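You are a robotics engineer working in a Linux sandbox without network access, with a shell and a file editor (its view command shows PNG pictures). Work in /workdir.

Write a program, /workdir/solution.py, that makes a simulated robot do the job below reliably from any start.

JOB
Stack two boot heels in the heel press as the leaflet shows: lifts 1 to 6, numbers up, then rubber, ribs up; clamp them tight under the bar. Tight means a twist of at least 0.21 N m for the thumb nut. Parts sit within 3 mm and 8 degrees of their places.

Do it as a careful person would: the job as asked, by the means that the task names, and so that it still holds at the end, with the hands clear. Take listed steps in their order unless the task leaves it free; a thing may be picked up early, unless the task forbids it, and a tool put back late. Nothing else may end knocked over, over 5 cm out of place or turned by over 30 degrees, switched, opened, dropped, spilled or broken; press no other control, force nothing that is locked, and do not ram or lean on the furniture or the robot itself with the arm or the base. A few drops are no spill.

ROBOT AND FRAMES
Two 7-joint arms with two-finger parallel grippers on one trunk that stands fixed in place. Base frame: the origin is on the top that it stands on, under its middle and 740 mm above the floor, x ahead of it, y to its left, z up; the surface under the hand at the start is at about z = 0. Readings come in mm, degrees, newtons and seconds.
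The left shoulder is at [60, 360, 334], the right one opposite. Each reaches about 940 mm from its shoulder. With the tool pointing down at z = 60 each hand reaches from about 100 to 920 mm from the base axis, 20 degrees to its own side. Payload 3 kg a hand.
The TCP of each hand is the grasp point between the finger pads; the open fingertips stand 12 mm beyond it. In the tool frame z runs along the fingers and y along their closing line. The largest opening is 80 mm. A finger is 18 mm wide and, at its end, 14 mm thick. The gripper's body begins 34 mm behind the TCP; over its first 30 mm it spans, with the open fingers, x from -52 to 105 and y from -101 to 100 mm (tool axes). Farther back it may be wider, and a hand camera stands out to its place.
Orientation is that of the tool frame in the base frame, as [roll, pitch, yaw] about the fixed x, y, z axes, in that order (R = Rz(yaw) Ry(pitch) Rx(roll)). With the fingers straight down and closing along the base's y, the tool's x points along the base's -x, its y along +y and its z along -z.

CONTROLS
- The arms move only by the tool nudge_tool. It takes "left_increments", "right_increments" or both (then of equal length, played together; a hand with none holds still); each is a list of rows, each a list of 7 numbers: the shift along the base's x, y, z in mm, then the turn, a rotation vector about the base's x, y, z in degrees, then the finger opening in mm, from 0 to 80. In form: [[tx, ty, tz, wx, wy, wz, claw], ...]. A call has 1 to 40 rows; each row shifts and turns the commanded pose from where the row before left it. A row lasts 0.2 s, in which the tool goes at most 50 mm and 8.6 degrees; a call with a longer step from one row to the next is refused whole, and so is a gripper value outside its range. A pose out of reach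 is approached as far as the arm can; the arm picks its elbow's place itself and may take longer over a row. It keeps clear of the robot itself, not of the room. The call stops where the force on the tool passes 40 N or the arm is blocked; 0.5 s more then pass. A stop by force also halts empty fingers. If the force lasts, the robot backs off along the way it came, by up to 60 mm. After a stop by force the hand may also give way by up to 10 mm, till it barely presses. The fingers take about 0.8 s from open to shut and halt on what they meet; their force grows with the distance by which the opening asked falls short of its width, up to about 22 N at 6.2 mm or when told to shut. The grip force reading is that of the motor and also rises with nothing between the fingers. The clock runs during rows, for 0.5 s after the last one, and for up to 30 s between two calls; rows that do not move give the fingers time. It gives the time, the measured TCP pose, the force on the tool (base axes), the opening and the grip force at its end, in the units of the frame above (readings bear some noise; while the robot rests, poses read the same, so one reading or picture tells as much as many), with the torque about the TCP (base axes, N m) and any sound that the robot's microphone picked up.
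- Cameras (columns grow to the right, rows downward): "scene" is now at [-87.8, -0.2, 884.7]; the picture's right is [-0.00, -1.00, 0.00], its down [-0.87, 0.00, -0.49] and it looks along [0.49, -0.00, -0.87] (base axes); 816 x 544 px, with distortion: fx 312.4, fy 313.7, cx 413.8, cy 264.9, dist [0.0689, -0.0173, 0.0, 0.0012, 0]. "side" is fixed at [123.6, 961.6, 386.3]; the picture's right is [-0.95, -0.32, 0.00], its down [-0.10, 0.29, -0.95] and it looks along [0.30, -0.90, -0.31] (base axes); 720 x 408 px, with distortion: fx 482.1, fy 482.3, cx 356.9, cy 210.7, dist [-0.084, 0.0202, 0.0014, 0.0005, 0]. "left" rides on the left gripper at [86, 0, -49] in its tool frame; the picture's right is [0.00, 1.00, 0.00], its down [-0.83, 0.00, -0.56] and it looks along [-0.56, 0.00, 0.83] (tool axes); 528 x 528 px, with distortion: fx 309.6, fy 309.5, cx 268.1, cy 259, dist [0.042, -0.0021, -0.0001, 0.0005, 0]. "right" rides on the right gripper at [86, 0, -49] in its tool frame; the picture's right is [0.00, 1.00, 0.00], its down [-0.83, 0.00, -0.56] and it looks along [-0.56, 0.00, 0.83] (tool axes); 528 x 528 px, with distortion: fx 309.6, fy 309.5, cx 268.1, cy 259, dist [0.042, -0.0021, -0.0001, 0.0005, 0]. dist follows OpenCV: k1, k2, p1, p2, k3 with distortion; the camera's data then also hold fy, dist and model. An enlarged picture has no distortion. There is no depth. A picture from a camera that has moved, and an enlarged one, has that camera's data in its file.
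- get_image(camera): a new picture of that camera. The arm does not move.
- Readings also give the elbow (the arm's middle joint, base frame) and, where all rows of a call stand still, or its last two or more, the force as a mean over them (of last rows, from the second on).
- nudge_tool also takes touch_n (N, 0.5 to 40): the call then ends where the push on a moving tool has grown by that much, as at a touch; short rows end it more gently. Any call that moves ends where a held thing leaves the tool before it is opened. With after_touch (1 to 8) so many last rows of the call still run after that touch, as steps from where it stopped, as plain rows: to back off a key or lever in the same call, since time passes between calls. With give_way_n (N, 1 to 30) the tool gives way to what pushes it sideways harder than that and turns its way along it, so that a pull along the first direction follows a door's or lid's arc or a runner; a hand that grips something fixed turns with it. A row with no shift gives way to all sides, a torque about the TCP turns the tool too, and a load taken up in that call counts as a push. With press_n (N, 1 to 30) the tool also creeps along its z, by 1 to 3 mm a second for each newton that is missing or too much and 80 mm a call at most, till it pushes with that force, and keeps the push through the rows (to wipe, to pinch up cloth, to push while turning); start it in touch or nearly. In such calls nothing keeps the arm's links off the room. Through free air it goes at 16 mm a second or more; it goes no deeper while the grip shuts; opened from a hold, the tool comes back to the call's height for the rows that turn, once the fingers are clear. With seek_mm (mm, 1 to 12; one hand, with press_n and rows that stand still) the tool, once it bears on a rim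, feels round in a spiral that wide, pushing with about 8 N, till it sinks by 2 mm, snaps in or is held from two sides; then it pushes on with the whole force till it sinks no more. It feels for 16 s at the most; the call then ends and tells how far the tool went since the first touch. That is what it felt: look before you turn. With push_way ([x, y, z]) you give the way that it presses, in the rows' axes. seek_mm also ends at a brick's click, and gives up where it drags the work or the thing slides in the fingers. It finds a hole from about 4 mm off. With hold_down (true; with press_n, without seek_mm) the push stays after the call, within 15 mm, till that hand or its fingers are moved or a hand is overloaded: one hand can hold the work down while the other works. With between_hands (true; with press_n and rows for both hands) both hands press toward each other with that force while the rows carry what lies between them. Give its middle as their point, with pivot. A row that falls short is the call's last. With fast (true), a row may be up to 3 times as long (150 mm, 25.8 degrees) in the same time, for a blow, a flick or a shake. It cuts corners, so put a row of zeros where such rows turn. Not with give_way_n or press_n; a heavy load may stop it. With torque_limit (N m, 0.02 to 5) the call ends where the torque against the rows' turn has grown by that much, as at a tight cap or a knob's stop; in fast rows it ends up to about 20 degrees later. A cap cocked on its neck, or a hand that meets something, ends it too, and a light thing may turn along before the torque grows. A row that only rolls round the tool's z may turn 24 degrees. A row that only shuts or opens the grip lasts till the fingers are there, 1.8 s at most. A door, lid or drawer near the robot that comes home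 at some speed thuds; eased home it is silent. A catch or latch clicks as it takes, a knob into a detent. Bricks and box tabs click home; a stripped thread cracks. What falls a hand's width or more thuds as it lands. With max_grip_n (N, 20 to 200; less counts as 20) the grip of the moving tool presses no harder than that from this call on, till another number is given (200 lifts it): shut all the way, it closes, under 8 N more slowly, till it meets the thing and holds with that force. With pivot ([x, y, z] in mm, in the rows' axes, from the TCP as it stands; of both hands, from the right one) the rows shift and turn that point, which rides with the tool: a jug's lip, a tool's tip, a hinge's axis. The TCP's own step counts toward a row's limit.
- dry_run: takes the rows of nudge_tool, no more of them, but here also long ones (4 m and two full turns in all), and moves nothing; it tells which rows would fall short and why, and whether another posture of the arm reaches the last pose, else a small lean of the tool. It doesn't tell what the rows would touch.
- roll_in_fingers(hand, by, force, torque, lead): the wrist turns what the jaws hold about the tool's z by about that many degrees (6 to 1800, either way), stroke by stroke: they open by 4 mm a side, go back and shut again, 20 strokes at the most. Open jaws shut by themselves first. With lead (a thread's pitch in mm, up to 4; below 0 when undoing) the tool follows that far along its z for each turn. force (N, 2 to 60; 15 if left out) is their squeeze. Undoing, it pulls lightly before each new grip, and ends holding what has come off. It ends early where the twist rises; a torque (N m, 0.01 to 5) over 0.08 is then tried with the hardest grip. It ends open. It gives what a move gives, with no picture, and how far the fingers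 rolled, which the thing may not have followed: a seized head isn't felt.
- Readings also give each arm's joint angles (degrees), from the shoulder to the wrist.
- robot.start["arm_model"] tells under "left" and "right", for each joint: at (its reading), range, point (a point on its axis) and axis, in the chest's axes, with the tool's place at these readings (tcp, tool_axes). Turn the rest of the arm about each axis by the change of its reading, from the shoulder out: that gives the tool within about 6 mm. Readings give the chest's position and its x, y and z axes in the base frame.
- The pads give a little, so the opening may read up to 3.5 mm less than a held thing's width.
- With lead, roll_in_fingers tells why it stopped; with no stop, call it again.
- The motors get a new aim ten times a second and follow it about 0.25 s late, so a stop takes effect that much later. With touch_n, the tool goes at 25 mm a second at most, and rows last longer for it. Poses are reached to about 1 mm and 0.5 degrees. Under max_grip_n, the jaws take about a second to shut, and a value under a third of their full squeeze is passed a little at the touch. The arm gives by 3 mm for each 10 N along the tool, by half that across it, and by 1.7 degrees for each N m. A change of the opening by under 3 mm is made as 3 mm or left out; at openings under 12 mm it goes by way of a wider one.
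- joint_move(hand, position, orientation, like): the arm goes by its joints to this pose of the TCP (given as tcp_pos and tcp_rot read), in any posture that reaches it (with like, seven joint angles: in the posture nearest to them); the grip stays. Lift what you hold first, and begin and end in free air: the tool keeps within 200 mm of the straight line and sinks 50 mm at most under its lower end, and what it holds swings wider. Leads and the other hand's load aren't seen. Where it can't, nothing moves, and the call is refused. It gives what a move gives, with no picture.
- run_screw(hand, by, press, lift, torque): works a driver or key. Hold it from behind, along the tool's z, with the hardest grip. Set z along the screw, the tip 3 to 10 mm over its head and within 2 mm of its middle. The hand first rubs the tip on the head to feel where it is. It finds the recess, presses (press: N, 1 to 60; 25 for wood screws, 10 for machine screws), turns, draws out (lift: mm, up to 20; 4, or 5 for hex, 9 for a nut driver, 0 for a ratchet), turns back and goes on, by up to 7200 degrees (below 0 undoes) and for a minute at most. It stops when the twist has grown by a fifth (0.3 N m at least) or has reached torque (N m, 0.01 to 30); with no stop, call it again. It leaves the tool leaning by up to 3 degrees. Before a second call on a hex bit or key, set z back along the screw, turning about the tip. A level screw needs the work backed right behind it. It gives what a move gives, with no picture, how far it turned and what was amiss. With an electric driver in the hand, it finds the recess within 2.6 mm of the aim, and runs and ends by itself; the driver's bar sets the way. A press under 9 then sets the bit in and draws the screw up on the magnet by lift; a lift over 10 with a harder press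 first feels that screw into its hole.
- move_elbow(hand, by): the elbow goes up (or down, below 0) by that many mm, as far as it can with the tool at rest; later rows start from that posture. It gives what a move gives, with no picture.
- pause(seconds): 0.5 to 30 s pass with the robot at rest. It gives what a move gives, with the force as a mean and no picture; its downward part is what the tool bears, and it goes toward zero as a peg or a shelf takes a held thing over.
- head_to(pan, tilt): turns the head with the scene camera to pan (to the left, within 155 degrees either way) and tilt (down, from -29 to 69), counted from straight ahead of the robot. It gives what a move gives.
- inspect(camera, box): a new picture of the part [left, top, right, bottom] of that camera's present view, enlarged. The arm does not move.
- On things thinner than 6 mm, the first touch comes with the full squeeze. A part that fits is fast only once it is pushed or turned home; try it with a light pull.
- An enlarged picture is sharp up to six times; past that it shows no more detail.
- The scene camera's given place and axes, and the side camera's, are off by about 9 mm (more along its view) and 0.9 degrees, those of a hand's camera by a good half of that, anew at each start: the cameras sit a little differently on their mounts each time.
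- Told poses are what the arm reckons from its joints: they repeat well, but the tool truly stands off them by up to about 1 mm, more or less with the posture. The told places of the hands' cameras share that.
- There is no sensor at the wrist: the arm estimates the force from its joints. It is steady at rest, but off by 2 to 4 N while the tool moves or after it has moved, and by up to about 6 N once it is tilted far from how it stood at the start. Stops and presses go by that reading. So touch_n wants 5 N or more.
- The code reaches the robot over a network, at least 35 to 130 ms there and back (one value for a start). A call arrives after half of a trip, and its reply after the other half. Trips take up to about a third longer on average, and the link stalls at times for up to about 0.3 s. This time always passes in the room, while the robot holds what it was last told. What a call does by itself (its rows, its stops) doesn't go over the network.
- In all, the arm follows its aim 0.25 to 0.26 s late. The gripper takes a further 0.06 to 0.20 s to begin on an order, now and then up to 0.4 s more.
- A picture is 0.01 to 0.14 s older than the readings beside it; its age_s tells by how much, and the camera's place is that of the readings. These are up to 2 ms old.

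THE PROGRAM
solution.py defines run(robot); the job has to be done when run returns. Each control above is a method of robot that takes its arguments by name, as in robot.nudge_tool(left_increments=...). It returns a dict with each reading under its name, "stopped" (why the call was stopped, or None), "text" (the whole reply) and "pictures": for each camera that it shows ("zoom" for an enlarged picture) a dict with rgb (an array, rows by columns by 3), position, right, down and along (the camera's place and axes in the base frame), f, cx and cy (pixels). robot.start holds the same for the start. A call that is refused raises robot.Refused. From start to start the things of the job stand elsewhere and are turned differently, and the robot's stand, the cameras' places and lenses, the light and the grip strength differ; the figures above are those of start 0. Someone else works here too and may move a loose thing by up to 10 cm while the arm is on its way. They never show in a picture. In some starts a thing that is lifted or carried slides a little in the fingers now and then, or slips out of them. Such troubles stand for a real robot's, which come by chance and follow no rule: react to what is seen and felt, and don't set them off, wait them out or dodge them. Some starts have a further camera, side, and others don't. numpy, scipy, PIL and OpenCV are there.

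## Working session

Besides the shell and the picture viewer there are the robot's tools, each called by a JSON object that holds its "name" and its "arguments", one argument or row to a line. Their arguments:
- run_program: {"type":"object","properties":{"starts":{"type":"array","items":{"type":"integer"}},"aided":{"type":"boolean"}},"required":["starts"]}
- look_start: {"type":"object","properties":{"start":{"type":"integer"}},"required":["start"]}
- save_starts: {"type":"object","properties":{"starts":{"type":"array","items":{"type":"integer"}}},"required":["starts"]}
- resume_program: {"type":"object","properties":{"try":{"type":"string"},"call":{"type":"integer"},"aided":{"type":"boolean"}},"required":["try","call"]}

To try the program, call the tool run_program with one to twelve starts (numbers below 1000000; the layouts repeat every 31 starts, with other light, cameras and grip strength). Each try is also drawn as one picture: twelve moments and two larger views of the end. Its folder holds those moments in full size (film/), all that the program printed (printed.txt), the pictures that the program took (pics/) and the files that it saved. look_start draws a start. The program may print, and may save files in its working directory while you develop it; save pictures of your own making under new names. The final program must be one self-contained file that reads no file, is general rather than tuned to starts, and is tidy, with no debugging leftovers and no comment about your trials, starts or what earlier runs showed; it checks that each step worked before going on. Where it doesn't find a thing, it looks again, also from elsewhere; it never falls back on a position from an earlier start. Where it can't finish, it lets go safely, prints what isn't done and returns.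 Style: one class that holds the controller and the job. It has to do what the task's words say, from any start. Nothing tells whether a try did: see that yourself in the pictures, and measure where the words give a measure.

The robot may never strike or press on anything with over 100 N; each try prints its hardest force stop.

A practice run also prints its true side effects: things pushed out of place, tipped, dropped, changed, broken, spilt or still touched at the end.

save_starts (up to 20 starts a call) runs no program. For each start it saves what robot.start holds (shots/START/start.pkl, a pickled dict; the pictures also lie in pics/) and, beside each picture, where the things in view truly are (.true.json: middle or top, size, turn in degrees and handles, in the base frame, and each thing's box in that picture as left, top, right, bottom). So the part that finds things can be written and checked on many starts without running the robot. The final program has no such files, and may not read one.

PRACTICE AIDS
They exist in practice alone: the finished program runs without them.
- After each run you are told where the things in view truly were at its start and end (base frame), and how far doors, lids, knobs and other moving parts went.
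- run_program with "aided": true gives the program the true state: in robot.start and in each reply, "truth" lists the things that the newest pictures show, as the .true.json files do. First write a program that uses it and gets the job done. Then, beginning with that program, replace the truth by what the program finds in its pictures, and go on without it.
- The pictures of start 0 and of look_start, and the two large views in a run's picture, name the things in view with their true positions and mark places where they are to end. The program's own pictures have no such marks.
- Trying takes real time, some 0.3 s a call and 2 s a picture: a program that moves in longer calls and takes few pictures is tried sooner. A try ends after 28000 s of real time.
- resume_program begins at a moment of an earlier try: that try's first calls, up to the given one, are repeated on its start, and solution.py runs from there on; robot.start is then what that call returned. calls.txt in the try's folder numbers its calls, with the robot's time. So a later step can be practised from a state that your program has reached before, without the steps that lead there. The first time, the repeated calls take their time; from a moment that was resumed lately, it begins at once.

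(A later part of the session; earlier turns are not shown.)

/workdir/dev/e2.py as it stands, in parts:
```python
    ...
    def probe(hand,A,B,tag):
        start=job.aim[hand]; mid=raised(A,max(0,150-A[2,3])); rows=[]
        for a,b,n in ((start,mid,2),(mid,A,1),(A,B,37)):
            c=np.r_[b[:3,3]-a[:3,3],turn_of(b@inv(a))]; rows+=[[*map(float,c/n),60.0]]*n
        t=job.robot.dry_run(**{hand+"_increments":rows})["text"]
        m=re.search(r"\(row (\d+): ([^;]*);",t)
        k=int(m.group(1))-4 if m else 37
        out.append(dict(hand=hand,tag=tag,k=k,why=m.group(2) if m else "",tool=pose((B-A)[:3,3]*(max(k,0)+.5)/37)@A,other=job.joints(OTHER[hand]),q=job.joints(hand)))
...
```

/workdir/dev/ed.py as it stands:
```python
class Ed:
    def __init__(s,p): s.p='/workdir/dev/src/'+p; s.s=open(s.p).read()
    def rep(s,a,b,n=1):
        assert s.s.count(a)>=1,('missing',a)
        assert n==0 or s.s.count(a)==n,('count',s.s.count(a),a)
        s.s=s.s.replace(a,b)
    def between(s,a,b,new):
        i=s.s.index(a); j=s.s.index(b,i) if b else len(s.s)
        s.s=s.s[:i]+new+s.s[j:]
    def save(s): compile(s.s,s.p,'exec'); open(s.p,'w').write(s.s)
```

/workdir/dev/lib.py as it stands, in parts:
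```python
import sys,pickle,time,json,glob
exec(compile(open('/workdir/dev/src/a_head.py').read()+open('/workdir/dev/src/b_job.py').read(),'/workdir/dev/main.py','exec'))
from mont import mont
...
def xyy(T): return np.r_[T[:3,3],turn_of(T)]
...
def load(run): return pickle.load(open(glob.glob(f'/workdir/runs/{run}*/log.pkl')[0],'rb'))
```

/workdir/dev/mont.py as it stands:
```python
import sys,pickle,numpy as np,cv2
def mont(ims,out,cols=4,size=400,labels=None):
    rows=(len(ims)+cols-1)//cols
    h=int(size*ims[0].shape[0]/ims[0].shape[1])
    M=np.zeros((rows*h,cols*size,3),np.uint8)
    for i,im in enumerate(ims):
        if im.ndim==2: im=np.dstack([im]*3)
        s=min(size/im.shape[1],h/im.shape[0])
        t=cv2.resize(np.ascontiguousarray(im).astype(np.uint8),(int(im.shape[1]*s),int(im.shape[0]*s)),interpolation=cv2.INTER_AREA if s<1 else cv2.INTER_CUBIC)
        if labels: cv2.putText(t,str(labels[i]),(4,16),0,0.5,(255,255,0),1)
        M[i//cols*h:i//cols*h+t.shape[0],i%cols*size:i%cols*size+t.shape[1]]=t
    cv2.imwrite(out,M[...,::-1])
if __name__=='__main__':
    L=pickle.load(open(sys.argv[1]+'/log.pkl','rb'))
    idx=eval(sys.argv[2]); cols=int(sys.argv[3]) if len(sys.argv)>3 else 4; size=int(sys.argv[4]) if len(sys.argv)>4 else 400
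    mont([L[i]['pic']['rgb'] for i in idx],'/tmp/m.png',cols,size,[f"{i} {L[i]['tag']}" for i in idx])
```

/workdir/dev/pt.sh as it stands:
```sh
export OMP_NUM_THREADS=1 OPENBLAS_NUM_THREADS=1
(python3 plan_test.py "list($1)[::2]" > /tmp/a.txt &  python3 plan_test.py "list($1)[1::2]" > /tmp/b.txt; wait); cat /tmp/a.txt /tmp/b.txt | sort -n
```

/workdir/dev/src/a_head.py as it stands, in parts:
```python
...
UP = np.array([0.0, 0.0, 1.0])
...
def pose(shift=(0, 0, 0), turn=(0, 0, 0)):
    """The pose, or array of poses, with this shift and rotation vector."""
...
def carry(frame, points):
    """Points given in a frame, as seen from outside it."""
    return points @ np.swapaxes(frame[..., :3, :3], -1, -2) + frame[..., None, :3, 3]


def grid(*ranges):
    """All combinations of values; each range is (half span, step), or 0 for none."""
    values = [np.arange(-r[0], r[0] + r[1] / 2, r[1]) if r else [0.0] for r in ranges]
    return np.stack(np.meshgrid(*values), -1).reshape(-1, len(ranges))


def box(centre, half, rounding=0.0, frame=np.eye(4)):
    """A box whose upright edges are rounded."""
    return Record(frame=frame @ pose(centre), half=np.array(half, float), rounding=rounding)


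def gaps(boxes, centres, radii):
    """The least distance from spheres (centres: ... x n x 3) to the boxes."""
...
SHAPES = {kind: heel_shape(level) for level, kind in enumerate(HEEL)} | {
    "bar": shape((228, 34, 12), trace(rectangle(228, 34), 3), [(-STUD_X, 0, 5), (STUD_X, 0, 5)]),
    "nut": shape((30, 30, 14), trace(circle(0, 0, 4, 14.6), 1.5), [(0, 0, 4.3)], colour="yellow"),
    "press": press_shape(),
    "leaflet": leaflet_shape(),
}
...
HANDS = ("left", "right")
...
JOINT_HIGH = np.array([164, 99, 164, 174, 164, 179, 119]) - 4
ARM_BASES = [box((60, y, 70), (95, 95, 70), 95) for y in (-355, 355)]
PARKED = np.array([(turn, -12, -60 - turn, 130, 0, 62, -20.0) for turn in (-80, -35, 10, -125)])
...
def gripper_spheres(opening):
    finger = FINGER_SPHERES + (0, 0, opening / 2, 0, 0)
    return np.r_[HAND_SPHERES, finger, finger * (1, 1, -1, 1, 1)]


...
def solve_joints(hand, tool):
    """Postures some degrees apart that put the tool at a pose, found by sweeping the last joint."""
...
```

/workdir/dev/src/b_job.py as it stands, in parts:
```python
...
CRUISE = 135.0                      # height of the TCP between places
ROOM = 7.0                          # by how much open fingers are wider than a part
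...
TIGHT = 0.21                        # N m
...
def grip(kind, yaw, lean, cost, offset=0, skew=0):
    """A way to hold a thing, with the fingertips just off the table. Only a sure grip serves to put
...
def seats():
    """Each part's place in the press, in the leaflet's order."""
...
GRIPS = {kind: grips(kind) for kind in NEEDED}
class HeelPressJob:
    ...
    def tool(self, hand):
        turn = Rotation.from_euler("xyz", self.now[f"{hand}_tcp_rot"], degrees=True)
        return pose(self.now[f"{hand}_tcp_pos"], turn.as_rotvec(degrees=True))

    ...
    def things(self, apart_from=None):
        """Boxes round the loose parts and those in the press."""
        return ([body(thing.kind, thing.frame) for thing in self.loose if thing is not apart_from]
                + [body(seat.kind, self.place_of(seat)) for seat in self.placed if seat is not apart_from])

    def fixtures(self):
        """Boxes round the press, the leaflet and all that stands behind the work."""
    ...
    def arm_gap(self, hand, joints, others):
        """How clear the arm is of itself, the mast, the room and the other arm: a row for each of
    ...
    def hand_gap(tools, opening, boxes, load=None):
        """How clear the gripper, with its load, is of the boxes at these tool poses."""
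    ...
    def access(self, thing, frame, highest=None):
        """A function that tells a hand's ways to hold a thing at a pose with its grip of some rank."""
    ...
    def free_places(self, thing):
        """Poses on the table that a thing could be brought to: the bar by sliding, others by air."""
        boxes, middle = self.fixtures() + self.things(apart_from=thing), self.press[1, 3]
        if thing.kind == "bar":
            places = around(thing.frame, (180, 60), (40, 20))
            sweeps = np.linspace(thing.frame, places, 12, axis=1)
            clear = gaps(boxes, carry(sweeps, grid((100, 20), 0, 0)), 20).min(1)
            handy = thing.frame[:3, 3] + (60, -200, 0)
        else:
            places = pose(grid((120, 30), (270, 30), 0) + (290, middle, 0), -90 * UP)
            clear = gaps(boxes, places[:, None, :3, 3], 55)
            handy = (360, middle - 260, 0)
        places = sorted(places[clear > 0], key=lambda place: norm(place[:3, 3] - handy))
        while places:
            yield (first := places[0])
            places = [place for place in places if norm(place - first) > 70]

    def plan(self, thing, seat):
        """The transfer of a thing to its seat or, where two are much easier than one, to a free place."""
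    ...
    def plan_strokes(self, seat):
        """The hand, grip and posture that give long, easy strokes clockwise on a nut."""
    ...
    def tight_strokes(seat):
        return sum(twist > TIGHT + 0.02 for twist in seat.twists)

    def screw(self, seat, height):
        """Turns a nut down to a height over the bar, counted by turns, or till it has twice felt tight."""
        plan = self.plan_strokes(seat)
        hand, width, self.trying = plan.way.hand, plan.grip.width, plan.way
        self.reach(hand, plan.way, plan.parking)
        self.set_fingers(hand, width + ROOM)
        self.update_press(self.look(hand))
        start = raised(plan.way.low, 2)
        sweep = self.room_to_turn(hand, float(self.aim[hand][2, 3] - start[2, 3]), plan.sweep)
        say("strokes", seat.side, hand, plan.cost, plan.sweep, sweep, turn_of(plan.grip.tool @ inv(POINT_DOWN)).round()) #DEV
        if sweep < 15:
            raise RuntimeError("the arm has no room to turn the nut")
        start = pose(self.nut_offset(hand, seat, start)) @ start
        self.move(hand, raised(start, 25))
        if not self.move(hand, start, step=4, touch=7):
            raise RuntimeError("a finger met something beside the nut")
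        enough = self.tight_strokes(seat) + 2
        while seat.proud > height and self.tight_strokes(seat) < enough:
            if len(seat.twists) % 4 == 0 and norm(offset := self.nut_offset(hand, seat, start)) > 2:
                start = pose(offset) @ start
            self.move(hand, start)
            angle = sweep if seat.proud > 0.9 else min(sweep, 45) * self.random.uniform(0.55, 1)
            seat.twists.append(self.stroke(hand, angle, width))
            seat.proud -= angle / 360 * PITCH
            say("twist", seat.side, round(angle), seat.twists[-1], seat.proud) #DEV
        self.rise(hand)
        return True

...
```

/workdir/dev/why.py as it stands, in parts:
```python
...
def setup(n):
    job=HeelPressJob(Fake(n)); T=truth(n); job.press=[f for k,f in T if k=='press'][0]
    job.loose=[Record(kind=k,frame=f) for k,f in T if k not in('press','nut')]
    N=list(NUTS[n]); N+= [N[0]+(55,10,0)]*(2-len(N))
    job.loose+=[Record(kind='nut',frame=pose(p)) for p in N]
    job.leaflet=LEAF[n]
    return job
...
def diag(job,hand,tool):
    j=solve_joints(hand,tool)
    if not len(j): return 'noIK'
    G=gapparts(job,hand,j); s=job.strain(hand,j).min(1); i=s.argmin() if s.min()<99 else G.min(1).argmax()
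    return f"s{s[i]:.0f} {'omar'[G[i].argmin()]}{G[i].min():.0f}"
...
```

View /workdir/runs/025_start0/film.png

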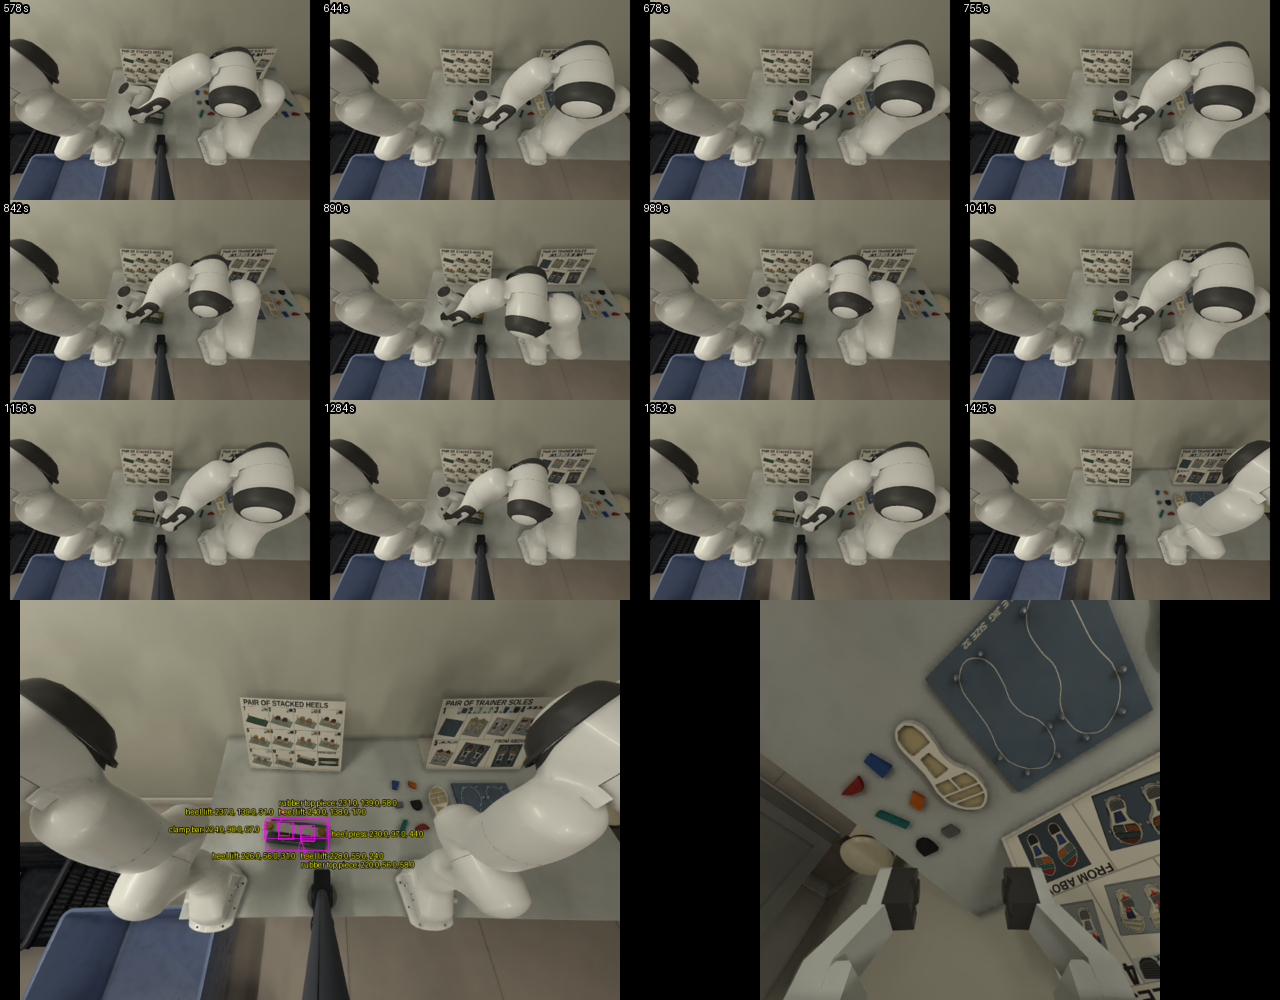

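```bash
cd /workdir/runs; grep -h ROLL 0*/notes.txt | cut -c1-420; grep -h "PH" 024*/notes.txt | cut -c1-60 | tr '\n' '|'; echo; cat 025_start0/printed.txt | tail -5; ls -la --time-style=full-iso 008_start*/calls.txt | awk '{print $7,$9}'; nproc; free -g | head -2
```

```text
[683] ROLL 0.25 ingers rolled: 31.0 strokes: 2 stopped: the twist at the wrist rose to the torque asked for
[686] ROLL 0.35 ingers rolled: 180.0 strokes: 4
[689] ROLL 0.45 ingers rolled: 180.0 strokes: 2
[633] PH start 9.97 0.50 -0.10 28.80|[635] PH -153.20 8.95 0.43 0.16 28.80|[637] PH -157.20 5.54 0.39 0.15 28.80|[639] PH -161.40 0.61 0.39 0.18 28.60|[641] PH -165.20 11.60 0.34 0.14 28.60|[643] PH -169.30 8.30 0.26 0.17 28.80|[645] PH -173.20 4.55 0.19 0.16 28.80|[647] PH -177.50 3.63 0.19 -0.04 29.10|[649] PH 178.70 3.91 0.18 -0.10 29.40|[651] PH 174.70 4.96 0.07 -0.02 29.40|[653] PH 170.50 4.12 0.09 -0.06 29.70|[655] PH open 4.20 0.09 -0.17|[658] PH start 4.07 0.48 -0.10 29.10|[660] PH -153.60 4.01 0.44 -0.04 29.40|[662] PH -157.60 3.80 0.38 -0.16 29.40|[664] PH -161.80 2.60 0.38 -0.10 29.40|[666] PH -165.70 2.84 0.36 -0.13 29.10|[668] PH -169.90 3.88 0.28 -0.16 28.80|[670] PH -173.30 3.91 0.21 0.05 28.60|[672] PH -177.50 2.79 0.18 0.08 28.80|[674] PH 178.50 1.47 0.14 -0.01 29.10|[676] PH 174.50 3.04 0.15 -0.06 29.40|[678] PH 170.50 3.68 0.15 0.11 29.40|[680] PH open 12.95 0.04 -0.05|
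Both heels are stacked and clamped.
placed 17
calls 852 pictures 53 real 1844
00:00:00.000000000 008_start0/calls.txt
00:00:00.000000000 008_start1/calls.txt
00:00:00.000000000 008_start10/calls.txt
00:00:00.000000000 008_start11/calls.txt
00:00:00.000000000 008_start18/calls.txt
00:00:00.000000000 008_start2/calls.txt
00:00:00.000000000 008_start22/calls.txt
00:00:00.000000000 008_start24/calls.txt
00:00:00.000000000 008_start29/calls.txt
00:00:00.000000000 008_start30/calls.txt
00:00:00.000000000 008_start4/calls.txt
00:00:00.000000000 008_start5/calls.txt
2
               total        used        free      shared  buff/cache   available
Mem:               3           0           3           0           0           3
```

```bash
cd /workdir/dev; python3 - <<'EOF'
from ed import Ed
e=Ed('b_job.py')
e.rep('''        enough = self.tight_strokes(seat) + 2
''','''        enough, angle = self.tight_strokes(seat) + 2, min(sweep, 30)
''')
e.rep('''            angle = sweep if seat.proud > 0.9 else min(sweep, 45) * self.random.uniform(0.55, 1)
''','''            if seat.proud > 0.9:
                angle = sweep
            elif angle > 45 or self.tight_strokes(seat) + 2 == enough or seat.twists[-1] < TIGHT:
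                angle = min(sweep, 45) * self.random.uniform(0.5, 1)
''')
e.save()
EOF
cat > plan_test.py <<'EOF'
from why import *
for n in eval(sys.argv[1]):
    job=setup(n); t=time.time(); o=[]
    for seat in job.seats:
        th=[x for x in job.loose if x.kind==seat.kind]
        if not th: o.append('--'); job.placed.append(seat); continue
        th=max(th,key=lambda x:seat.side*(inv(job.press)@x.frame)[0,3]); txt=''
        try:
            for k in range(3):
                p=job.plan(th,seat); txt+=f"{p.hand[0]}{p.cost:.0f}"+('' if p.grip.sure else '*')
                if seat.kind=='bar': txt+=f"@{p.grip.tool[0,3]:.0f}"
                if not p.relay: break
                txt+='>'; th.frame=p.put.low@inv(p.grip.tool)
        except RuntimeError: txt+=f'NO:{seat.kind[-1] if seat.kind[0]=="l" else seat.kind}({th.frame[0,3]:.0f},{th.frame[1,3]:.0f})'
        o.append(txt); job.loose=[x for x in job.loose if x is not th]; job.placed.append(seat)
    for seat in job.seats[-2:]:
        try: p=job.plan_strokes(seat); o.append(f"S{p.way.hand[0]}{p.sweep}/{p.cost:.0f}")
        except RuntimeError: o.append('S-NO')
    print(n,job.press[:2,3].astype(int),' '.join(o),f'{time.time()-t:.0f}s',flush=True)
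EOF
time bash pt.sh "range(31)"
```

```text
0 [232  97] r2 l6 l2 r2 l2 l3 l2 r9*>r2 l2 r3 r2 r2 l2 r2 r1@-4 r2 r1 Sr120/4 Sr120/2 18s
1 [262 305] r4 l13>r2 r2 l4 r3 l9 r2 l5 r5 l5 r2 l2>r2 r2 l3>r2 l2*@103>r1@-4 r1 r2 Sr120/2 Sr120/10 23s
2 [262 102] r4 l6 l3 l2 r3 l4 l2 r3 l2 l2 l2 r2 l2 r2 l1*@103>r1@-4 r1 r1 Sr120/2 Sr120/2 14s
3 [230 288] r4 l9 r2 l5 r3 l1>r2 r2 l5 r2 l5 r2 l1>r2 r2 l1>r3 l1*@103>r3@10 r1 r4 Sr120/2 Sr40/12 20s
4 [253  90] r4 r4 l2 l2 l2 l4 r2 r7>r2 l2 l2 l2 l3 l2 r2 r1*@103>r1@-4 l1 r1 Sl120/2 Sr120/2 17s
5 [226 108] r3 NO:1(184,382) l2 l2 l2 l2 l2 r10 l2>l2 l3 l2 r4 l2 l3 r1@-4 r3 r1 Sr120/5 Sr120/2 17s
6 [272 312] r4 l8>l5 r2 l4 r3 l4 r2 l6 r2 l4 r2 l8 r2 r6 l1*@103>r1@-4 r1 r2 Sr120/2 Sr120/9 22s
7 [239 292] r4 l9 r2 l5 r2 l1>r2 r2 l5 r2 l5 r2 l1>r3 r2 l1>r2 l6*@103>r4@10 r1 r4 Sr120/2 Sr80/11 26s
8 [228 109] r2 r4 l4 r2 l2 l4 l2 r2 r2 l3 r2 l5 l2 r2 r1@-4 l1 r1 Sl120/3 Sr120/2 16s
9 [257 297] r2 l7>l5 r9 l5 r3 l1>r2 r4 l5 r2 l5 r2 l1>r2 r2 r8 r4@-4 r1 r4 Sr120/2 Sr60/12 28s
10 [244 401] l3>r4 l9 r5 l5 r2 l12 r2 l13 l2>r2 l5 r2>r2 l2>l7 r2 l2>l7 l18@46 l2>r2 l6 Sr80/7 Sl100/8 86s
11 [198  68] r5 NO:1(70,209) l9 r3 l4 l5 r3 r16*>r3 r2 r2 l2 r2>r2 l2 l3>r2 r1*@103>r2@-4 r2 r1 Sr120/4 Sr120/3 29s
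12 [261  97] r4 l8 l4 l3 l3 l4 r3 r11 l2 r2 r2 r2 l2 r2 l17*@103>r2@-4 l1 r1 Sl120/3 Sr120/2 21s
13 [246 100] r4 l14*>r2 r3 r2 l2 l3 r2 r3 l2 r2 l2 r2 l2 r2 l1*@103>r1@-4 r1 r1 Sr120/2 Sr120/2 18s
14 [220  89] l5 l7 r3 l3 r7 l5 r2 r20*>r2 r2 r3 r2 l2>r2 l2 l11*>r2 r1@-4 r1 r1 Sr120/3 Sr120/2 29s
15 [223 104] l5 NO:1(170,295) l4 r2 l3 l3 r2 r2 r2 l3 l2>r2 r3 r2 r2 r2@-4 l2 r1 Sl120/4 Sr120/2 18s
16 [257  98] r2 l7 l3 r3 l2 l3 r2 r15 r2 r2 r2 r2 r2 r2 l1*@103>r1@-4 l1 r1 Sl120/3 Sr120/2 22s
17 [221 312] r5 l10 r2 l5 r2 l1>r2 r4 l5 r4 l6 r3 l1>r3 r4 l25*>r3 NO:bar(341,279) r1 r4 Sr100/3 Sr20/16 38s
18 [223  91] r2 l5 r2 r2 l2 l5 r3 r2 l2 r3 r2 l4 r2 r2 r8@34 r2 r1 Sr120/3 Sr120/2 19s
19 [235 293] r3 l5 r2 l6 r2 l2>r2 r2 l7>l6 r3>r2 l5 r2 l2>r2 r2 l4>r2 r10@34 r1 r4 Sr120/2 Sr120/8 40s
20 [245 299] r2 l11 r5 l5 r3 l1>r2 r2 l6 r2 l5 r2 l1>r2 r2 l1>r2 l2*@103>r5@22 r1 r2 Sr120/2 Sr100/9 34s
21 [255 289] r4 l11>r2 r10 l5 r3 l1>r2 r2 l5 r2 l5 r2 l1>r2 r2 l1>r2 r6@-16 r1 r2 Sr120/2 Sr100/8 26s
22 [247 200] r6 -- r4 r3 r3 l1>r3 r3 l5 r2 l5 r2 l2>r2 r2 r4 l1*@103>r1@-4 r1 r1 Sr120/2 Sr100/3 22s
23 [227 115] r2 r2 l4 r2 l3 l5 r2 r3 r2 l4 r2 r3 l2 r2 r1@-4 l1 r1 Sl120/3 Sr120/2 17s
24 [219 299] r2 l9>l7 r2 l11 r2 l2>r5 r2 l6 l2>r2 l1>r4 r2>r2 l1>r5 r2 l1>r3 r7@22 r1 r4 Sr120/2 Sr20/17 57s
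25 [243 117] r2 l6 l2 r2 l3 l3 l2 r3 r2 r2 l2>r2 r3 l2 r2 l1*@103>r1@-4 r1 r1 Sr120/2 Sr120/2 19s
26 [240 107] l4 r4 l3 r2 r8 l5 l2 r3 r2 l4 r2 r2 r2 r2 r2@-4 r1 r1 Sr120/2 Sr120/2 18s
27 [233 309] r2 l7 r2 l10 r3 l1>r2 r2 l14>r3 r2>r2 l1>r3 r2 l2>r3 r2 l2>r3 r6@10 r1 r4 Sr120/2 S-NO 49s
28 [254  88] r2 r2 r3 r2 l2 l3 r2 r11*>r2 l2>r2 l4 r2 r2 r2 r2 r3@-4 l1 r1 Sl120/2 Sr120/2 22s
29 [233  86] l4 l8 l4 r5 l3 l4 r2 r2 r2 l4 r2 r2 l2 r2 l1*@103>r1@-4 l1 r1 Sr120/3 Sr120/2 19s
30 [238 411] r2 l9 r2 l5 r9*>r2 l5 r2 l13 r5 l5 r4 l10 r3 l8 r2*@103>l10@-4 r7 l5 Sr80/8 Sl100/8 57s
real	7m52.243s
user	14m1.355s
sys	0m1.940s
```

```bash
cd /workdir/dev; cat e4.py | head -40; cat > t.py <<'EOF'
from why import *
def best(n,x,y,show=8):
    job=setup(n); th=min(job.loose,key=lambda t:norm(t.frame[:2,3]-(x,y))); print(n,th.kind,xyy(th.frame), 'nbrs',[(t.kind[-1],t.frame[:2,3].round()) for t in job.loose if t is not th and norm(t.frame[:2,3]-(x,y))<130])
    boxes=job.fixtures()+job.things(th); R=[]
    for yaw in range(-180,180,10):
      for lean in (-35,-25,-10,0,10,20,30,40,50):
        base=min((0,90,-90,180,-180),key=lambda b:abs(b-yaw)); g=grip(th.kind,base,lean,0,skew=yaw-base)
        low=th.frame@g.tool; hs=np.arange(0,CRUISE-low[2,3],3.); sl=low[:3,2]/low[2,2]
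        T=pose(np.outer(hs,sl))@low
        c=np.array([job.hand_gap(T,g.width+ROOM,[b]).min() for b in boxes])
        if c.min()>-25:
            for h in HANDS:
                j=solve_joints(h,low); j2=solve_joints(h,T[-1])
                if len(j) and len(j2):
                    a=min(job.arm_gap(h,j,PARKED).max(),job.arm_gap(h,j2,PARKED).max()); R.append((min(c.min(),a-5),h,base,yaw-base,lean,c.min().round(),c.argmin(),a.round(),diag(job,h,low),diag(job,h,T[-1]),round(g.width)))
    for r in sorted(R,reverse=True)[:show]: print('  ',*r[1:])
for a in ((5,184,382),(11,70,209),(15,170,295)): best(*a)
EOF
python3 t.py
```

```text
def EXPERIMENT(job):
    hand="right"; job.held=None
    def nut():
        shot=job.look(hand,job.tool(hand)[:3,3],50)
        g=job.press@pose((98,-6,job.tool(hand)[2,3]-13.3))
        f=fit(shot,"nut",search(shot,"nut",around(g,0,0,(8,.5)),1),(.5,.5,2,0,0,0)); say("NUT",(inv(job.press)@f.frame)[:3,3])
    nut()
    for i in range(3):
        r=job.call("roll_in_fingers",hand=hand,by=720,force=15,torque=0.3,lead=1.25); say({k:v for k,v in r.items() if not k.startswith(("left_","right_","chest","head","text","pictures"))},r["text"].split("head pan")[1], r["right_wrist_torque"])
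        nut()
5 lift 1 [ 184.  382.    0.   -0.   -0. -119.] nbrs [('4', array([188., 280.])), ('5', array([304., 399.]))]
   left 180 -40 50 13.0 12 50.0 s1 o50 s0 r152 71
   left 180 -30 50 10.0 12 46.0 s2 o46 s0 r167 71
   left 180 -20 50 7.0 12 44.0 s2 o44 s0 r167 69
   right -90 10 -25 3.0 12 28.0 s2 a28 s0 a45 60
   right -90 10 -35 2.0 12 42.0 s0 a37 s0 m77 60
   right 90 10 50 2.0 12 30.0 s1 a30 s0 m119 60
   left 90 10 50 2.0 12 38.0 s2 o38 s0 r156 60
   left 0 -10 -35 1.0 12 41.0 s9 o41 s2 o128 64
11 lift 1 [ 70. 209.   0.  -0.  -0. -96.] nbrs [('4', array([155., 246.]))]
   right -180 20 -25 10.0 4 27.0 s2 r39 s3 m27 69
   right -180 30 -25 10.0 19 24.0 s1 m37 s3 m24 71
   left -180 30 -25 10.0 19 18.0 s12 m13 s6 m24 71
   right 90 -40 40 7.0 12 28.0 s3 r28 s2 m54 70
   right -180 10 -25 11.0 4 12.0 s3 m44 s5 m10 64
   right -180 40 -25 6.0 10 32.0 s1 m36 s3 m32 71
   left -180 40 -25 6.0 10 23.0 s9 m32 s7 o23 71
   right -180 40 -10 6.0 12 18.0 s4 m23 s6 m18 71
15 lift 1 [170. 295.   0.   0.   0. -88.] nbrs [('4', array([249., 285.]))]
   right -90 -30 -35 2.0 19 25.0 s2 r25 s0 m93 68
   right -90 -10 -25 1.0 12 30.0 s1 a30 s0 a60 60
   right -90 -20 -25 -1.0 12 27.0 s1 a27 s0 a64 64
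   right -180 40 -25 -3.0 4 29.0 s1 r29 s0 m82 71
   right -90 -30 -25 -4.0 12 24.0 s2 a24 s0 a66 68
   right -90 10 -25 -6.0 12 17.0 s3 a17 s0 a45 60
   right -90 10 -35 -6.0 12 26.0 s2 a26 s0 m78 60
   left -90 10 -35 -6.0 12 34.0 s8 o34 s3 o94 60
```

```bash
cd /workdir/dev; head -c 1500 base.py; echo ----; grep -l dry_run e*.py m*.py; head -c 1200 e2.py; echo ---; head -c 900 e1.py; grep -h -A1 "dry\|short" ../runs/01[4-6]*/notes.txt | cut -c1-200 | head -20
```

```text
import numpy as np, pickle, time
from scipy.spatial.transform import Rotation as Rot
R0 = np.diag([-1.,1,-1])
def tool(yaw=0, lean=0):
    return Rot.from_euler('z',yaw,degrees=True).as_matrix() @ Rot.from_euler('y',lean,degrees=True).as_matrix() @ R0
class Dev:
    def __init__(s, robot):
        s.r=robot; s.last=robot.start; s.log=[]
        s.claw={h:min(80,round(robot.start[h+'_gripper_width'])) for h in('left','right')}
    def pose(s,h):
        return np.array(s.last[h+'_tcp_pos']), Rot.from_euler('xyz',s.last[h+'_tcp_rot'],degrees=True).as_matrix()
    def rows(s,h,p,R,step=35,turn=7,claw=None):
        p0,Rc=s.pose(h)
        d=np.array(p,float)-p0; w=Rot.from_matrix(R@Rc.T).as_rotvec(degrees=True)
        n=int(max(1,np.ceil(np.linalg.norm(d)/step),np.ceil(np.linalg.norm(w)/turn)))
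        n=min(n,38)
        if claw is not None: s.claw[h]=claw
        return [[*(d/n),*(w/n),s.claw[h]] for _ in range(n)]
    def move(s,h,p,R,step=35,turn=7,claw=None,still=1,**kw):
        rows=s.rows(h,p,R,step,turn,claw)+[[0,0,0,0,0,0,s.claw[h]]]*still
        s.last=s.r.nudge_tool(**{h+'_increments':[[float(v) for v in r] for r in rows]},**kw)
        q,Rq=s.pose(h)
        print(h,'err',np.round(q-p,1),np.round(Rot.from_matrix(Rq@R.T).as_rotvec(degrees=True),2),'F',s.last[h+'_contact_force'],'w',s.last[h+'_gripper_width'],s.last[h+'_joint angles'],s.last['stopped'])
        return s.last
    def shot(s,cam,tag,at=None,zoom=1):
        if at is None:
            r=s.r.get_image(c----
e2.py
e5.py
e6.py
e7.py
e8.py
e9.py
import re
def EXPERIMENT(job):
    for hand in HANDS: job.move(hand, raised(job.tool(hand), 100))
    job.park("right"); job.park("left"); out=[]
    def probe(hand,A,B,tag):
        start=job.aim[hand]; mid=raised(A,max(0,150-A[2,3])); rows=[]
        for a,b,n in ((start,mid,2),(mid,A,1),(A,B,37)):
            c=np.r_[b[:3,3]-a[:3,3],turn_of(b@inv(a))]; rows+=[[*map(float,c/n),60.0]]*n
        t=job.robot.dry_run(**{hand+"_increments":rows})["text"]
        m=re.search(r"\(row (\d+): ([^;]*);",t)
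        k=int(m.group(1))-4 if m else 37
        out.append(dict(hand=hand,tag=tag,k=k,why=m.group(2) if m else "",tool=pose((B-A)[:3,3]*(max(k,0)+.5)/37)@A,other=job.joints(OTHER[hand]),q=job.joints(hand)))
    for parking in (0,2):
        hand="right"; T=stance(0,0,(320,150,200))
        way=job.posture(hand,T); job.reach(hand,way,parking)
        for bearing in (-80,-55,-30,-10):
            d=np.array([np.cos(np.radians(bearing)),np.sin(np.radians(bearing)),0])
            for z in (15,70,130):
                for yaw,lean in ((bearing,0),(bearing,30),(bearing+90,0),(bearing+90,20)):
                    probe(hand,stance(yaw,lean,(60,360,z)+270*d),stance(yaw,lean,(60,360,z)+85*d),(p---
def EXPERIMENT(job):
    for hand in HANDS: job.move(hand, raised(job.tool(hand), 100))
    job.park("right")
    hand="left"; T=stance(0,0,(231,55,135))@inv(POINT_DOWN)@pose(turn=-98*UP)@GRIPS["lift 1"][0].tool@inv(pose(GRIPS["lift 1"][0].tool[:3,3]))
    T[:3,3]=(231,55,200)
    way=job.posture(hand,T); job.reach(hand,way,0)
    cmd=T.copy()
    def go(d,n=1,z=2,**k):
        nonlocal cmd
        d=np.array(d,float); r=job.nudge(hand,[np.r_[d/n,0,0,0]]*n+[np.zeros(6)]*z,**k); cmd=pose(d)@cmd
        t=job.tool(hand); print(d,n,z,"err",(t[:3,3]-cmd[:3,3]).round(1),turn_of(t@inv(cmd)).round(1),np.round(r[hand+"_joint angles"])[[0,2]],r[hand+"_contact_force"],(r["stopped"] or "")[:20])
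    t=job.tool(hand); print("joint",(t[:3,3]-cmd[:3,3]).round(1))
    go((0,0,0));go((0,0,0));go((0,0,0),1,10)
    for rep in range(2):
        go((0,0,-40),2); go((0,0,0)); go((0,0,-6),2); go((0,0,-5),1); 
```

```bash
cd /workdir/dev; tail -c 500 e2.py; ls ../runs/*/*.pkl | grep -v "state_\|log.pkl" | tail
```

```text
ob.park("right")
    hand="left"; way=job.posture(hand,stance(0,20,(380,300,200))); job.reach(hand,way,0)
    for bearing in (-60,0,50):
        d=np.array([np.cos(np.radians(bearing)),np.sin(np.radians(bearing)),0])
        for z in (15,100):
            for yaw,lean in ((0,20),(0,42),(25,42),(-25,42),(25,20),(90,20)):
                probe(hand,stance(bearing+yaw,lean,(60,360,z)+270*d),stance(bearing+yaw,lean,(60,360,z)+85*d),(9,bearing,z,yaw,lean))
    pickle.dump(out,open("probe.pkl","wb"))
../runs/016_start0/probe.pkl
```

```bash
cd /workdir/dev; cat > t.py <<'EOF'
from lib import *
P=pickle.load(open('/workdir/runs/016_start0/probe.pkl','rb'))
S=gripper_spheres(60)
for p in P:
    if p['tag'][0]==2 or p['tag'][2]>20 and p['tag'][0]!=9: continue
    c=carry(p['tool'],S[:,1:4]); d=np.hypot(c[:,0]-60,c[:,1]-355)-S[:,4]; d[c[:,2]-S[:,4]>140]=999; i=d.argmin()
    print(p['hand'][0],p['tag'],p['k'],p['why'][-14:],'tcp r',np.hypot(p['tool'][0,3]-60,p['tool'][1,3]-360).round(),'min',d[i].round(),S[i,1:4].round(),c[i,2].round())
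EOF
python3 t.py
```

```text
r (0, -80, 15, 0, 0) -2 e robot's body tcp r 268.0 min 149.0 [ 96.   0. -65.] 80.0
r (0, -80, 15, 0, 30) -1 e robot's body tcp r 268.0 min 194.0 [ 96.   0. -65.] 119.0
r (0, -80, 15, 90, 0) 13 e robot's body tcp r 202.0 min 93.0 [  0.  74. -78.] 93.0
r (0, -80, 15, 90, 20) 13 e robot's body tcp r 202.0 min 95.0 [  9.  86. -60.] 74.0
r (0, -55, 15, 0, 0) 11 e robot's body tcp r 212.0 min 94.0 [ 96.   0. -65.] 80.0
r (0, -55, 15, 0, 30) 21 e robot's body tcp r 162.0 min 90.0 [ 96.   0. -65.] 119.0
r (0, -55, 15, 90, 0) 12 e robot's body tcp r 208.0 min 98.0 [  0.  74. -78.] 93.0
r (0, -55, 15, 90, 20) 13 e robot's body tcp r 202.0 min 96.0 [  9.  86. -60.] 74.0
r (0, -30, 15, 0, 0) 11 e robot's body tcp r 212.0 min 96.0 [ 96.   0. -65.] 80.0
r (0, -30, 15, 0, 30) 21 e robot's body tcp r 162.0 min 91.0 [ 96.   0. -65.] 119.0
r (0, -30, 15, 90, 0) 12 e robot's body tcp r 208.0 min 100.0 [  0.  74. -78.] 93.0
r (0, -30, 15, 90, 20) 13 e robot's body tcp r 202.0 min 98.0 [  9.  86. -60.] 74.0
r (0, -10, 15, 0, 0) 12 e robot's body tcp r 207.0 min 93.0 [ 96.   0. -65.] 80.0
r (0, -10, 15, 0, 30) 22 e robot's body tcp r 158.0 min 88.0 [ 96.   0. -65.] 119.0
r (0, -10, 15, 90, 0) 13 e robot's body tcp r 202.0 min 97.0 [  0.  74. -78.] 93.0
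r (0, -10, 15, 90, 20) -2  the other arm tcp r 268.0 min 164.0 [  0.  74. -78.] 88.0
l (9, -60, 15, 0, 20) 17 e robot's body tcp r 182.0 min 92.0 [ 96.   0. -65.] 109.0
l (9, -60, 15, 0, 42) 26 e robot's body tcp r 138.0 min 87.0 [ 96.   0. -65.] 128.0
l (9, -60, 15, 25, 42) 25 e robot's body tcp r 142.0 min 95.0 [ 96.   0. -65.] 128.0
l (9, -60, 15, -25, 42) 25 e robot's body tcp r 142.0 min 96.0 [ 96.   0. -65.] 128.0
l (9, -60, 15, 25, 20) 19 e robot's body tcp r 172.0 min 92.0 [ 96.   0. -65.] 109.0
l (9, -60, 15, 90, 20) 13 e robot's body tcp r 202.0 min 96.0 [  9.  86. -60.] 74.0
l (9, -60, 100, 0, 20) 18  the shoulder) tcp r 178.0 min 166.0 [  2. -38.   4.] 96.0
l (9, -60, 100, 0, 42) 32 e robot's body tcp r 107.0 min 97.0 [  2. -38.   4.] 98.0
l (9, -60, 100, 25, 42) 28 e robot's body tcp r 127.0 min 101.0 [ 2. 38.  4.] 98.0
l (9, -60, 100, -25, 42) 28 e robot's body tcp r 127.0 min 100.0 [  2. -38.   4.] 98.0
l (9, -60, 100, 25, 20) 17  the shoulder) tcp r 182.0 min 156.0 [ 2. 38.  4.] 96.0
l (9, -60, 100, 90, 20) 5  the shoulder) tcp r 242.0 min 136.0 [ 10.  91. -44.] 145.0
l (9, 0, 15, 0, 20) 18 e robot's body tcp r 178.0 min 92.0 [ 96.   0. -65.] 109.0
l (9, 0, 15, 0, 42) 26 e robot's body tcp r 138.0 min 92.0 [ 96.   0. -65.] 128.0
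l (9, 0, 15, 25, 42) 26 e robot's body tcp r 138.0 min 94.0 [ 96.   0. -65.] 128.0
l (9, 0, 15, -25, 42) 26 e robot's body tcp r 138.0 min 96.0 [ 96.   0. -65.] 128.0
l (9, 0, 15, 25, 20) 19 e robot's body tcp r 172.0 min 95.0 [ 96.   0. -65.] 109.0
l (9, 0, 15, 90, 20) 14 e robot's body tcp r 198.0 min 96.0 [  9.  86. -60.] 74.0
l (9, 0, 100, 0, 20) 16 e robot's body tcp r 188.0 min 179.0 [  2. -38.   4.] 96.0
l (9, 0, 100, 0, 42) 32 e robot's body tcp r 108.0 min 101.0 [  2. -38.   4.] 98.0
l (9, 0, 100, 25, 42) 29 e robot's body tcp r 122.0 min 102.0 [ 2. 38.  4.] 98.0
l (9, 0, 100, -25, 42) 28 e robot's body tcp r 128.0 min 103.0 [  2. -38.   4.] 98.0
l (9, 0, 100, 25, 20) 15 e robot's body tcp r 192.0 min 170.0 [ 2. 38.  4.] 96.0
l (9, 0, 100, 90, 20) 5  the shoulder) tcp r 242.0 min 141.0 [ 10.  91. -44.] 145.0
l (9, 50, 15, 0, 20) 19 e robot's body tcp r 173.0 min 90.0 [ 96.   0. -65.] 109.0
l (9, 50, 15, 0, 42) 28 e robot's body tcp r 128.0 min 86.0 [ 96.   0. -65.] 128.0
l (9, 50, 15, 25, 42) 27 e robot's body tcp r 132.0 min 93.0 [ 96.   0. -65.] 128.0
l (9, 50, 15, -25, 42) 27 e robot's body tcp r 132.0 min 94.0 [ 96.   0. -65.] 128.0
l (9, 50, 15, 25, 20) 20 e robot's body tcp r 168.0 min 95.0 [ 96.   0. -65.] 109.0
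l (9, 50, 15, 90, 20) 15 e robot's body tcp r 193.0 min 94.0 [  9.  86. -60.] 74.0
l (9, 50, 100, 0, 20) 18  the shoulder) tcp r 178.0 min 174.0 [  2. -38.   4.] 96.0
l (9, 50, 100, 0, 42) 33 e robot's body tcp r 103.0 min 100.0 [  2. -38.   4.] 98.0
l (9, 50, 100, 25, 42) 31 e robot's body tcp r 113.0 min 95.0 [ 2. 38.  4.] 98.0
l (9, 50, 100, -25, 42) 28 e robot's body tcp r 128.0 min 108.0 [  2. -38.   4.] 98.0
l (9, 50, 100, 25, 20) 17  the shoulder) tcp r 182.0 min 164.0 [ 2. 38.  4.] 96.0
l (9, 50, 100, 90, 20) 5  the shoulder) tcp r 243.0 min 145.0 [ 10.  91. -44.] 145.0
```

```bash
cd /workdir/dev; python3 - <<'EOF'
from ed import Ed
e=Ed('a_head.py')
e.rep("ARM_BASES = [box((60, y, 70), (95, 95, 70), 95) for y in (-355, 355)]","""ARM_BASES = [box((60, y, 0), (radius, radius, top), radius)
             for y in (-355, 355) for radius, top in ((95, 98), (88, 140))]""")
e.save()
EOF
cat > t.py <<'EOF'
from why import *
def best(n,x,y):
    job=setup(n); th=min(job.loose,key=lambda t:norm(t.frame[:2,3]-(x,y))); print(n,th.kind,xyy(th.frame))
    src=job.access(th,th.frame); places=list(islice(job.free_places(th),5)); print([p[:2,3].round() for p in places])
    for r,g in enumerate(GRIPS[th.kind]):
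        for h in HANDS:
            for w in src(h,r):
                t=g.tool; yaw=round(np.degrees(np.arctan2(-t[0,1],t[1,1]))); lean=round(np.degrees(np.arcsin(t[2,0])))
                o=[[min([round((v.costs+w.costs).min()) if (v.costs+w.costs).min()<99 else 99 for v in job.access(th,p@pose(turn=a*UP))(h,r)],default=99) for p in places] for a in (0,90,180,270)]
                print('  ',h,yaw,lean,round(g.cost),w.costs.round(),o)
for a in ((5,184,382),(11,70,209),(15,170,295)): best(*a)
EOF
python3 t.py
```

```text
5 lift 1 [ 184.  382.    0.   -0.   -0. -119.]
[]
   left 102 50 8 [5. 5. 5. 5.] [[], [], [], []]
   right 102 50 8 [3. 3. 3. 3.] [[], [], [], []]
   left 168 50 10 [5. 5. 5. 5.] [[], [], [], []]
   right -78 -25 12 [5. 5. 3. 3.] [[], [], [], []]
   left 115 50 13 [4. 4. 4. 4.] [[], [], [], []]
   left 155 50 15 [3. 3. 3. 3.] [[], [], [], []]
   right -65 -25 17 [8. 6. 4. 4.] [[], [], [], []]
11 lift 1 [ 70. 209.   0.  -0.  -0. -96.]
[array([ 170., -172.])]
   right -168 -25 12 [10. 10. 10. 10.] [[99], [15], [15], [99]]
   right -155 -10 15 [ 9.  9. inf  9.] [[19], [99], [99], [24]]
15 lift 1 [170. 295.   0.   0.   0. -88.]
[array([ 380., -166.])]
   right -102 -25 12 [2. 2. 2. 2.] [[2], [4], [18], [12]]
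   right -115 -25 17 [3. 3. 3. 3.] [[5], [4], [21], [11]]
```

```bash
cd /workdir/dev; python3 - <<'EOF'
from ed import Ed
e=Ed('b_job.py')
e.rep('''            places = pose(grid((120, 30), (270, 30), 0) + (290, middle, 0), -90 * UP)
            clear = gaps(boxes, places[:, None, :3, 3], 55)
''','''            places = pose(grid((180, 10), (300, 10), 0) + (290, middle - 20, 0), -90 * UP)
            clear = gaps(boxes, places[:, None, :3, 3], norm(SHAPES[thing.kind].size[:2]) / 2 + 3)
''')
e.save()
EOF
python3 t.py
```

```text
5 lift 1 [ 184.  382.    0.   -0.   -0. -119.]
[array([ 360., -172.]), array([ 430., -152.]), array([300.,   8.]), array([180., -72.]), array([ 140., -212.])]
   left 102 50 8 [5. 5. 5. 5.] [[99, 99, 7, 99, 6], [12, 11, 99, 99, 99], [99, 6, 99, 99, 99], [99, 99, 8, 13, 99]]
   right 102 50 8 [3. 3. 3. 3.] [[99, 99, 5, 99, 6], [4, 4, 99, 99, 99], [99, 99, 99, 99, 99], [9, 99, 12, 22, 99]]
   left 168 50 10 [5. 5. 5. 5.] [[99, 8, 15, 99, 14], [12, 9, 99, 99, 99], [99, 99, 7, 99, 99], [99, 99, 99, 99, 99]]
   right -78 -25 12 [5. 5. 3. 3.] [[99, 99, 4, 99, 99], [8, 7, 6, 99, 99], [99, 13, 99, 99, 99], [11, 6, 10, 19, 99]]
   left 115 50 13 [4. 4. 4. 4.] [[99, 99, 5, 99, 6], [19, 13, 99, 99, 99], [99, 99, 99, 99, 99], [99, 99, 8, 8, 99]]
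   left 155 50 15 [3. 3. 3. 3.] [[6, 99, 9, 99, 9], [99, 9, 99, 99, 99], [99, 99, 8, 99, 99], [99, 99, 99, 99, 99]]
   right -65 -25 17 [8. 6. 4. 4.] [[99, 5, 4, 99, 99], [9, 9, 8, 12, 99], [99, 12, 18, 99, 99], [8, 5, 9, 14, 99]]
11 lift 1 [ 70. 209.   0.  -0.  -0. -96.]
[array([ 420., -172.]), array([ 410., -102.]), array([ 190., -182.]), array([ 120., -192.]), array([230., 288.])]
   right -168 -25 12 [10. 10. 10. 10.] [[99, 99, 99, 99, 11], [99, 99, 15, 99, 10], [99, 99, 15, 99, 99], [24, 25, 99, 99, 99]]
   right -155 -10 15 [ 9.  9. inf  9.] [[99, 99, 20, 99, 99], [99, 99, 99, 99, 99], [99, 99, 99, 99, 99], [12, 10, 22, 99, 99]]
15 lift 1 [170. 295.   0.   0.   0. -88.]
[array([ 360., -156.]), array([ 430., -166.]), array([ 170., -186.]), array([120., -36.]), array([120.,  44.])]
   right -102 -25 12 [2. 2. 2. 2.] [[2, 99, 99, 7, 99], [4, 4, 99, 99, 99], [19, 8, 99, 99, 99], [13, 9, 99, 99, 99]]
   right -115 -25 17 [3. 3. 3. 3.] [[3, 99, 99, 99, 99], [4, 4, 12, 99, 99], [99, 16, 99, 99, 99], [14, 11, 99, 99, 99]]
```

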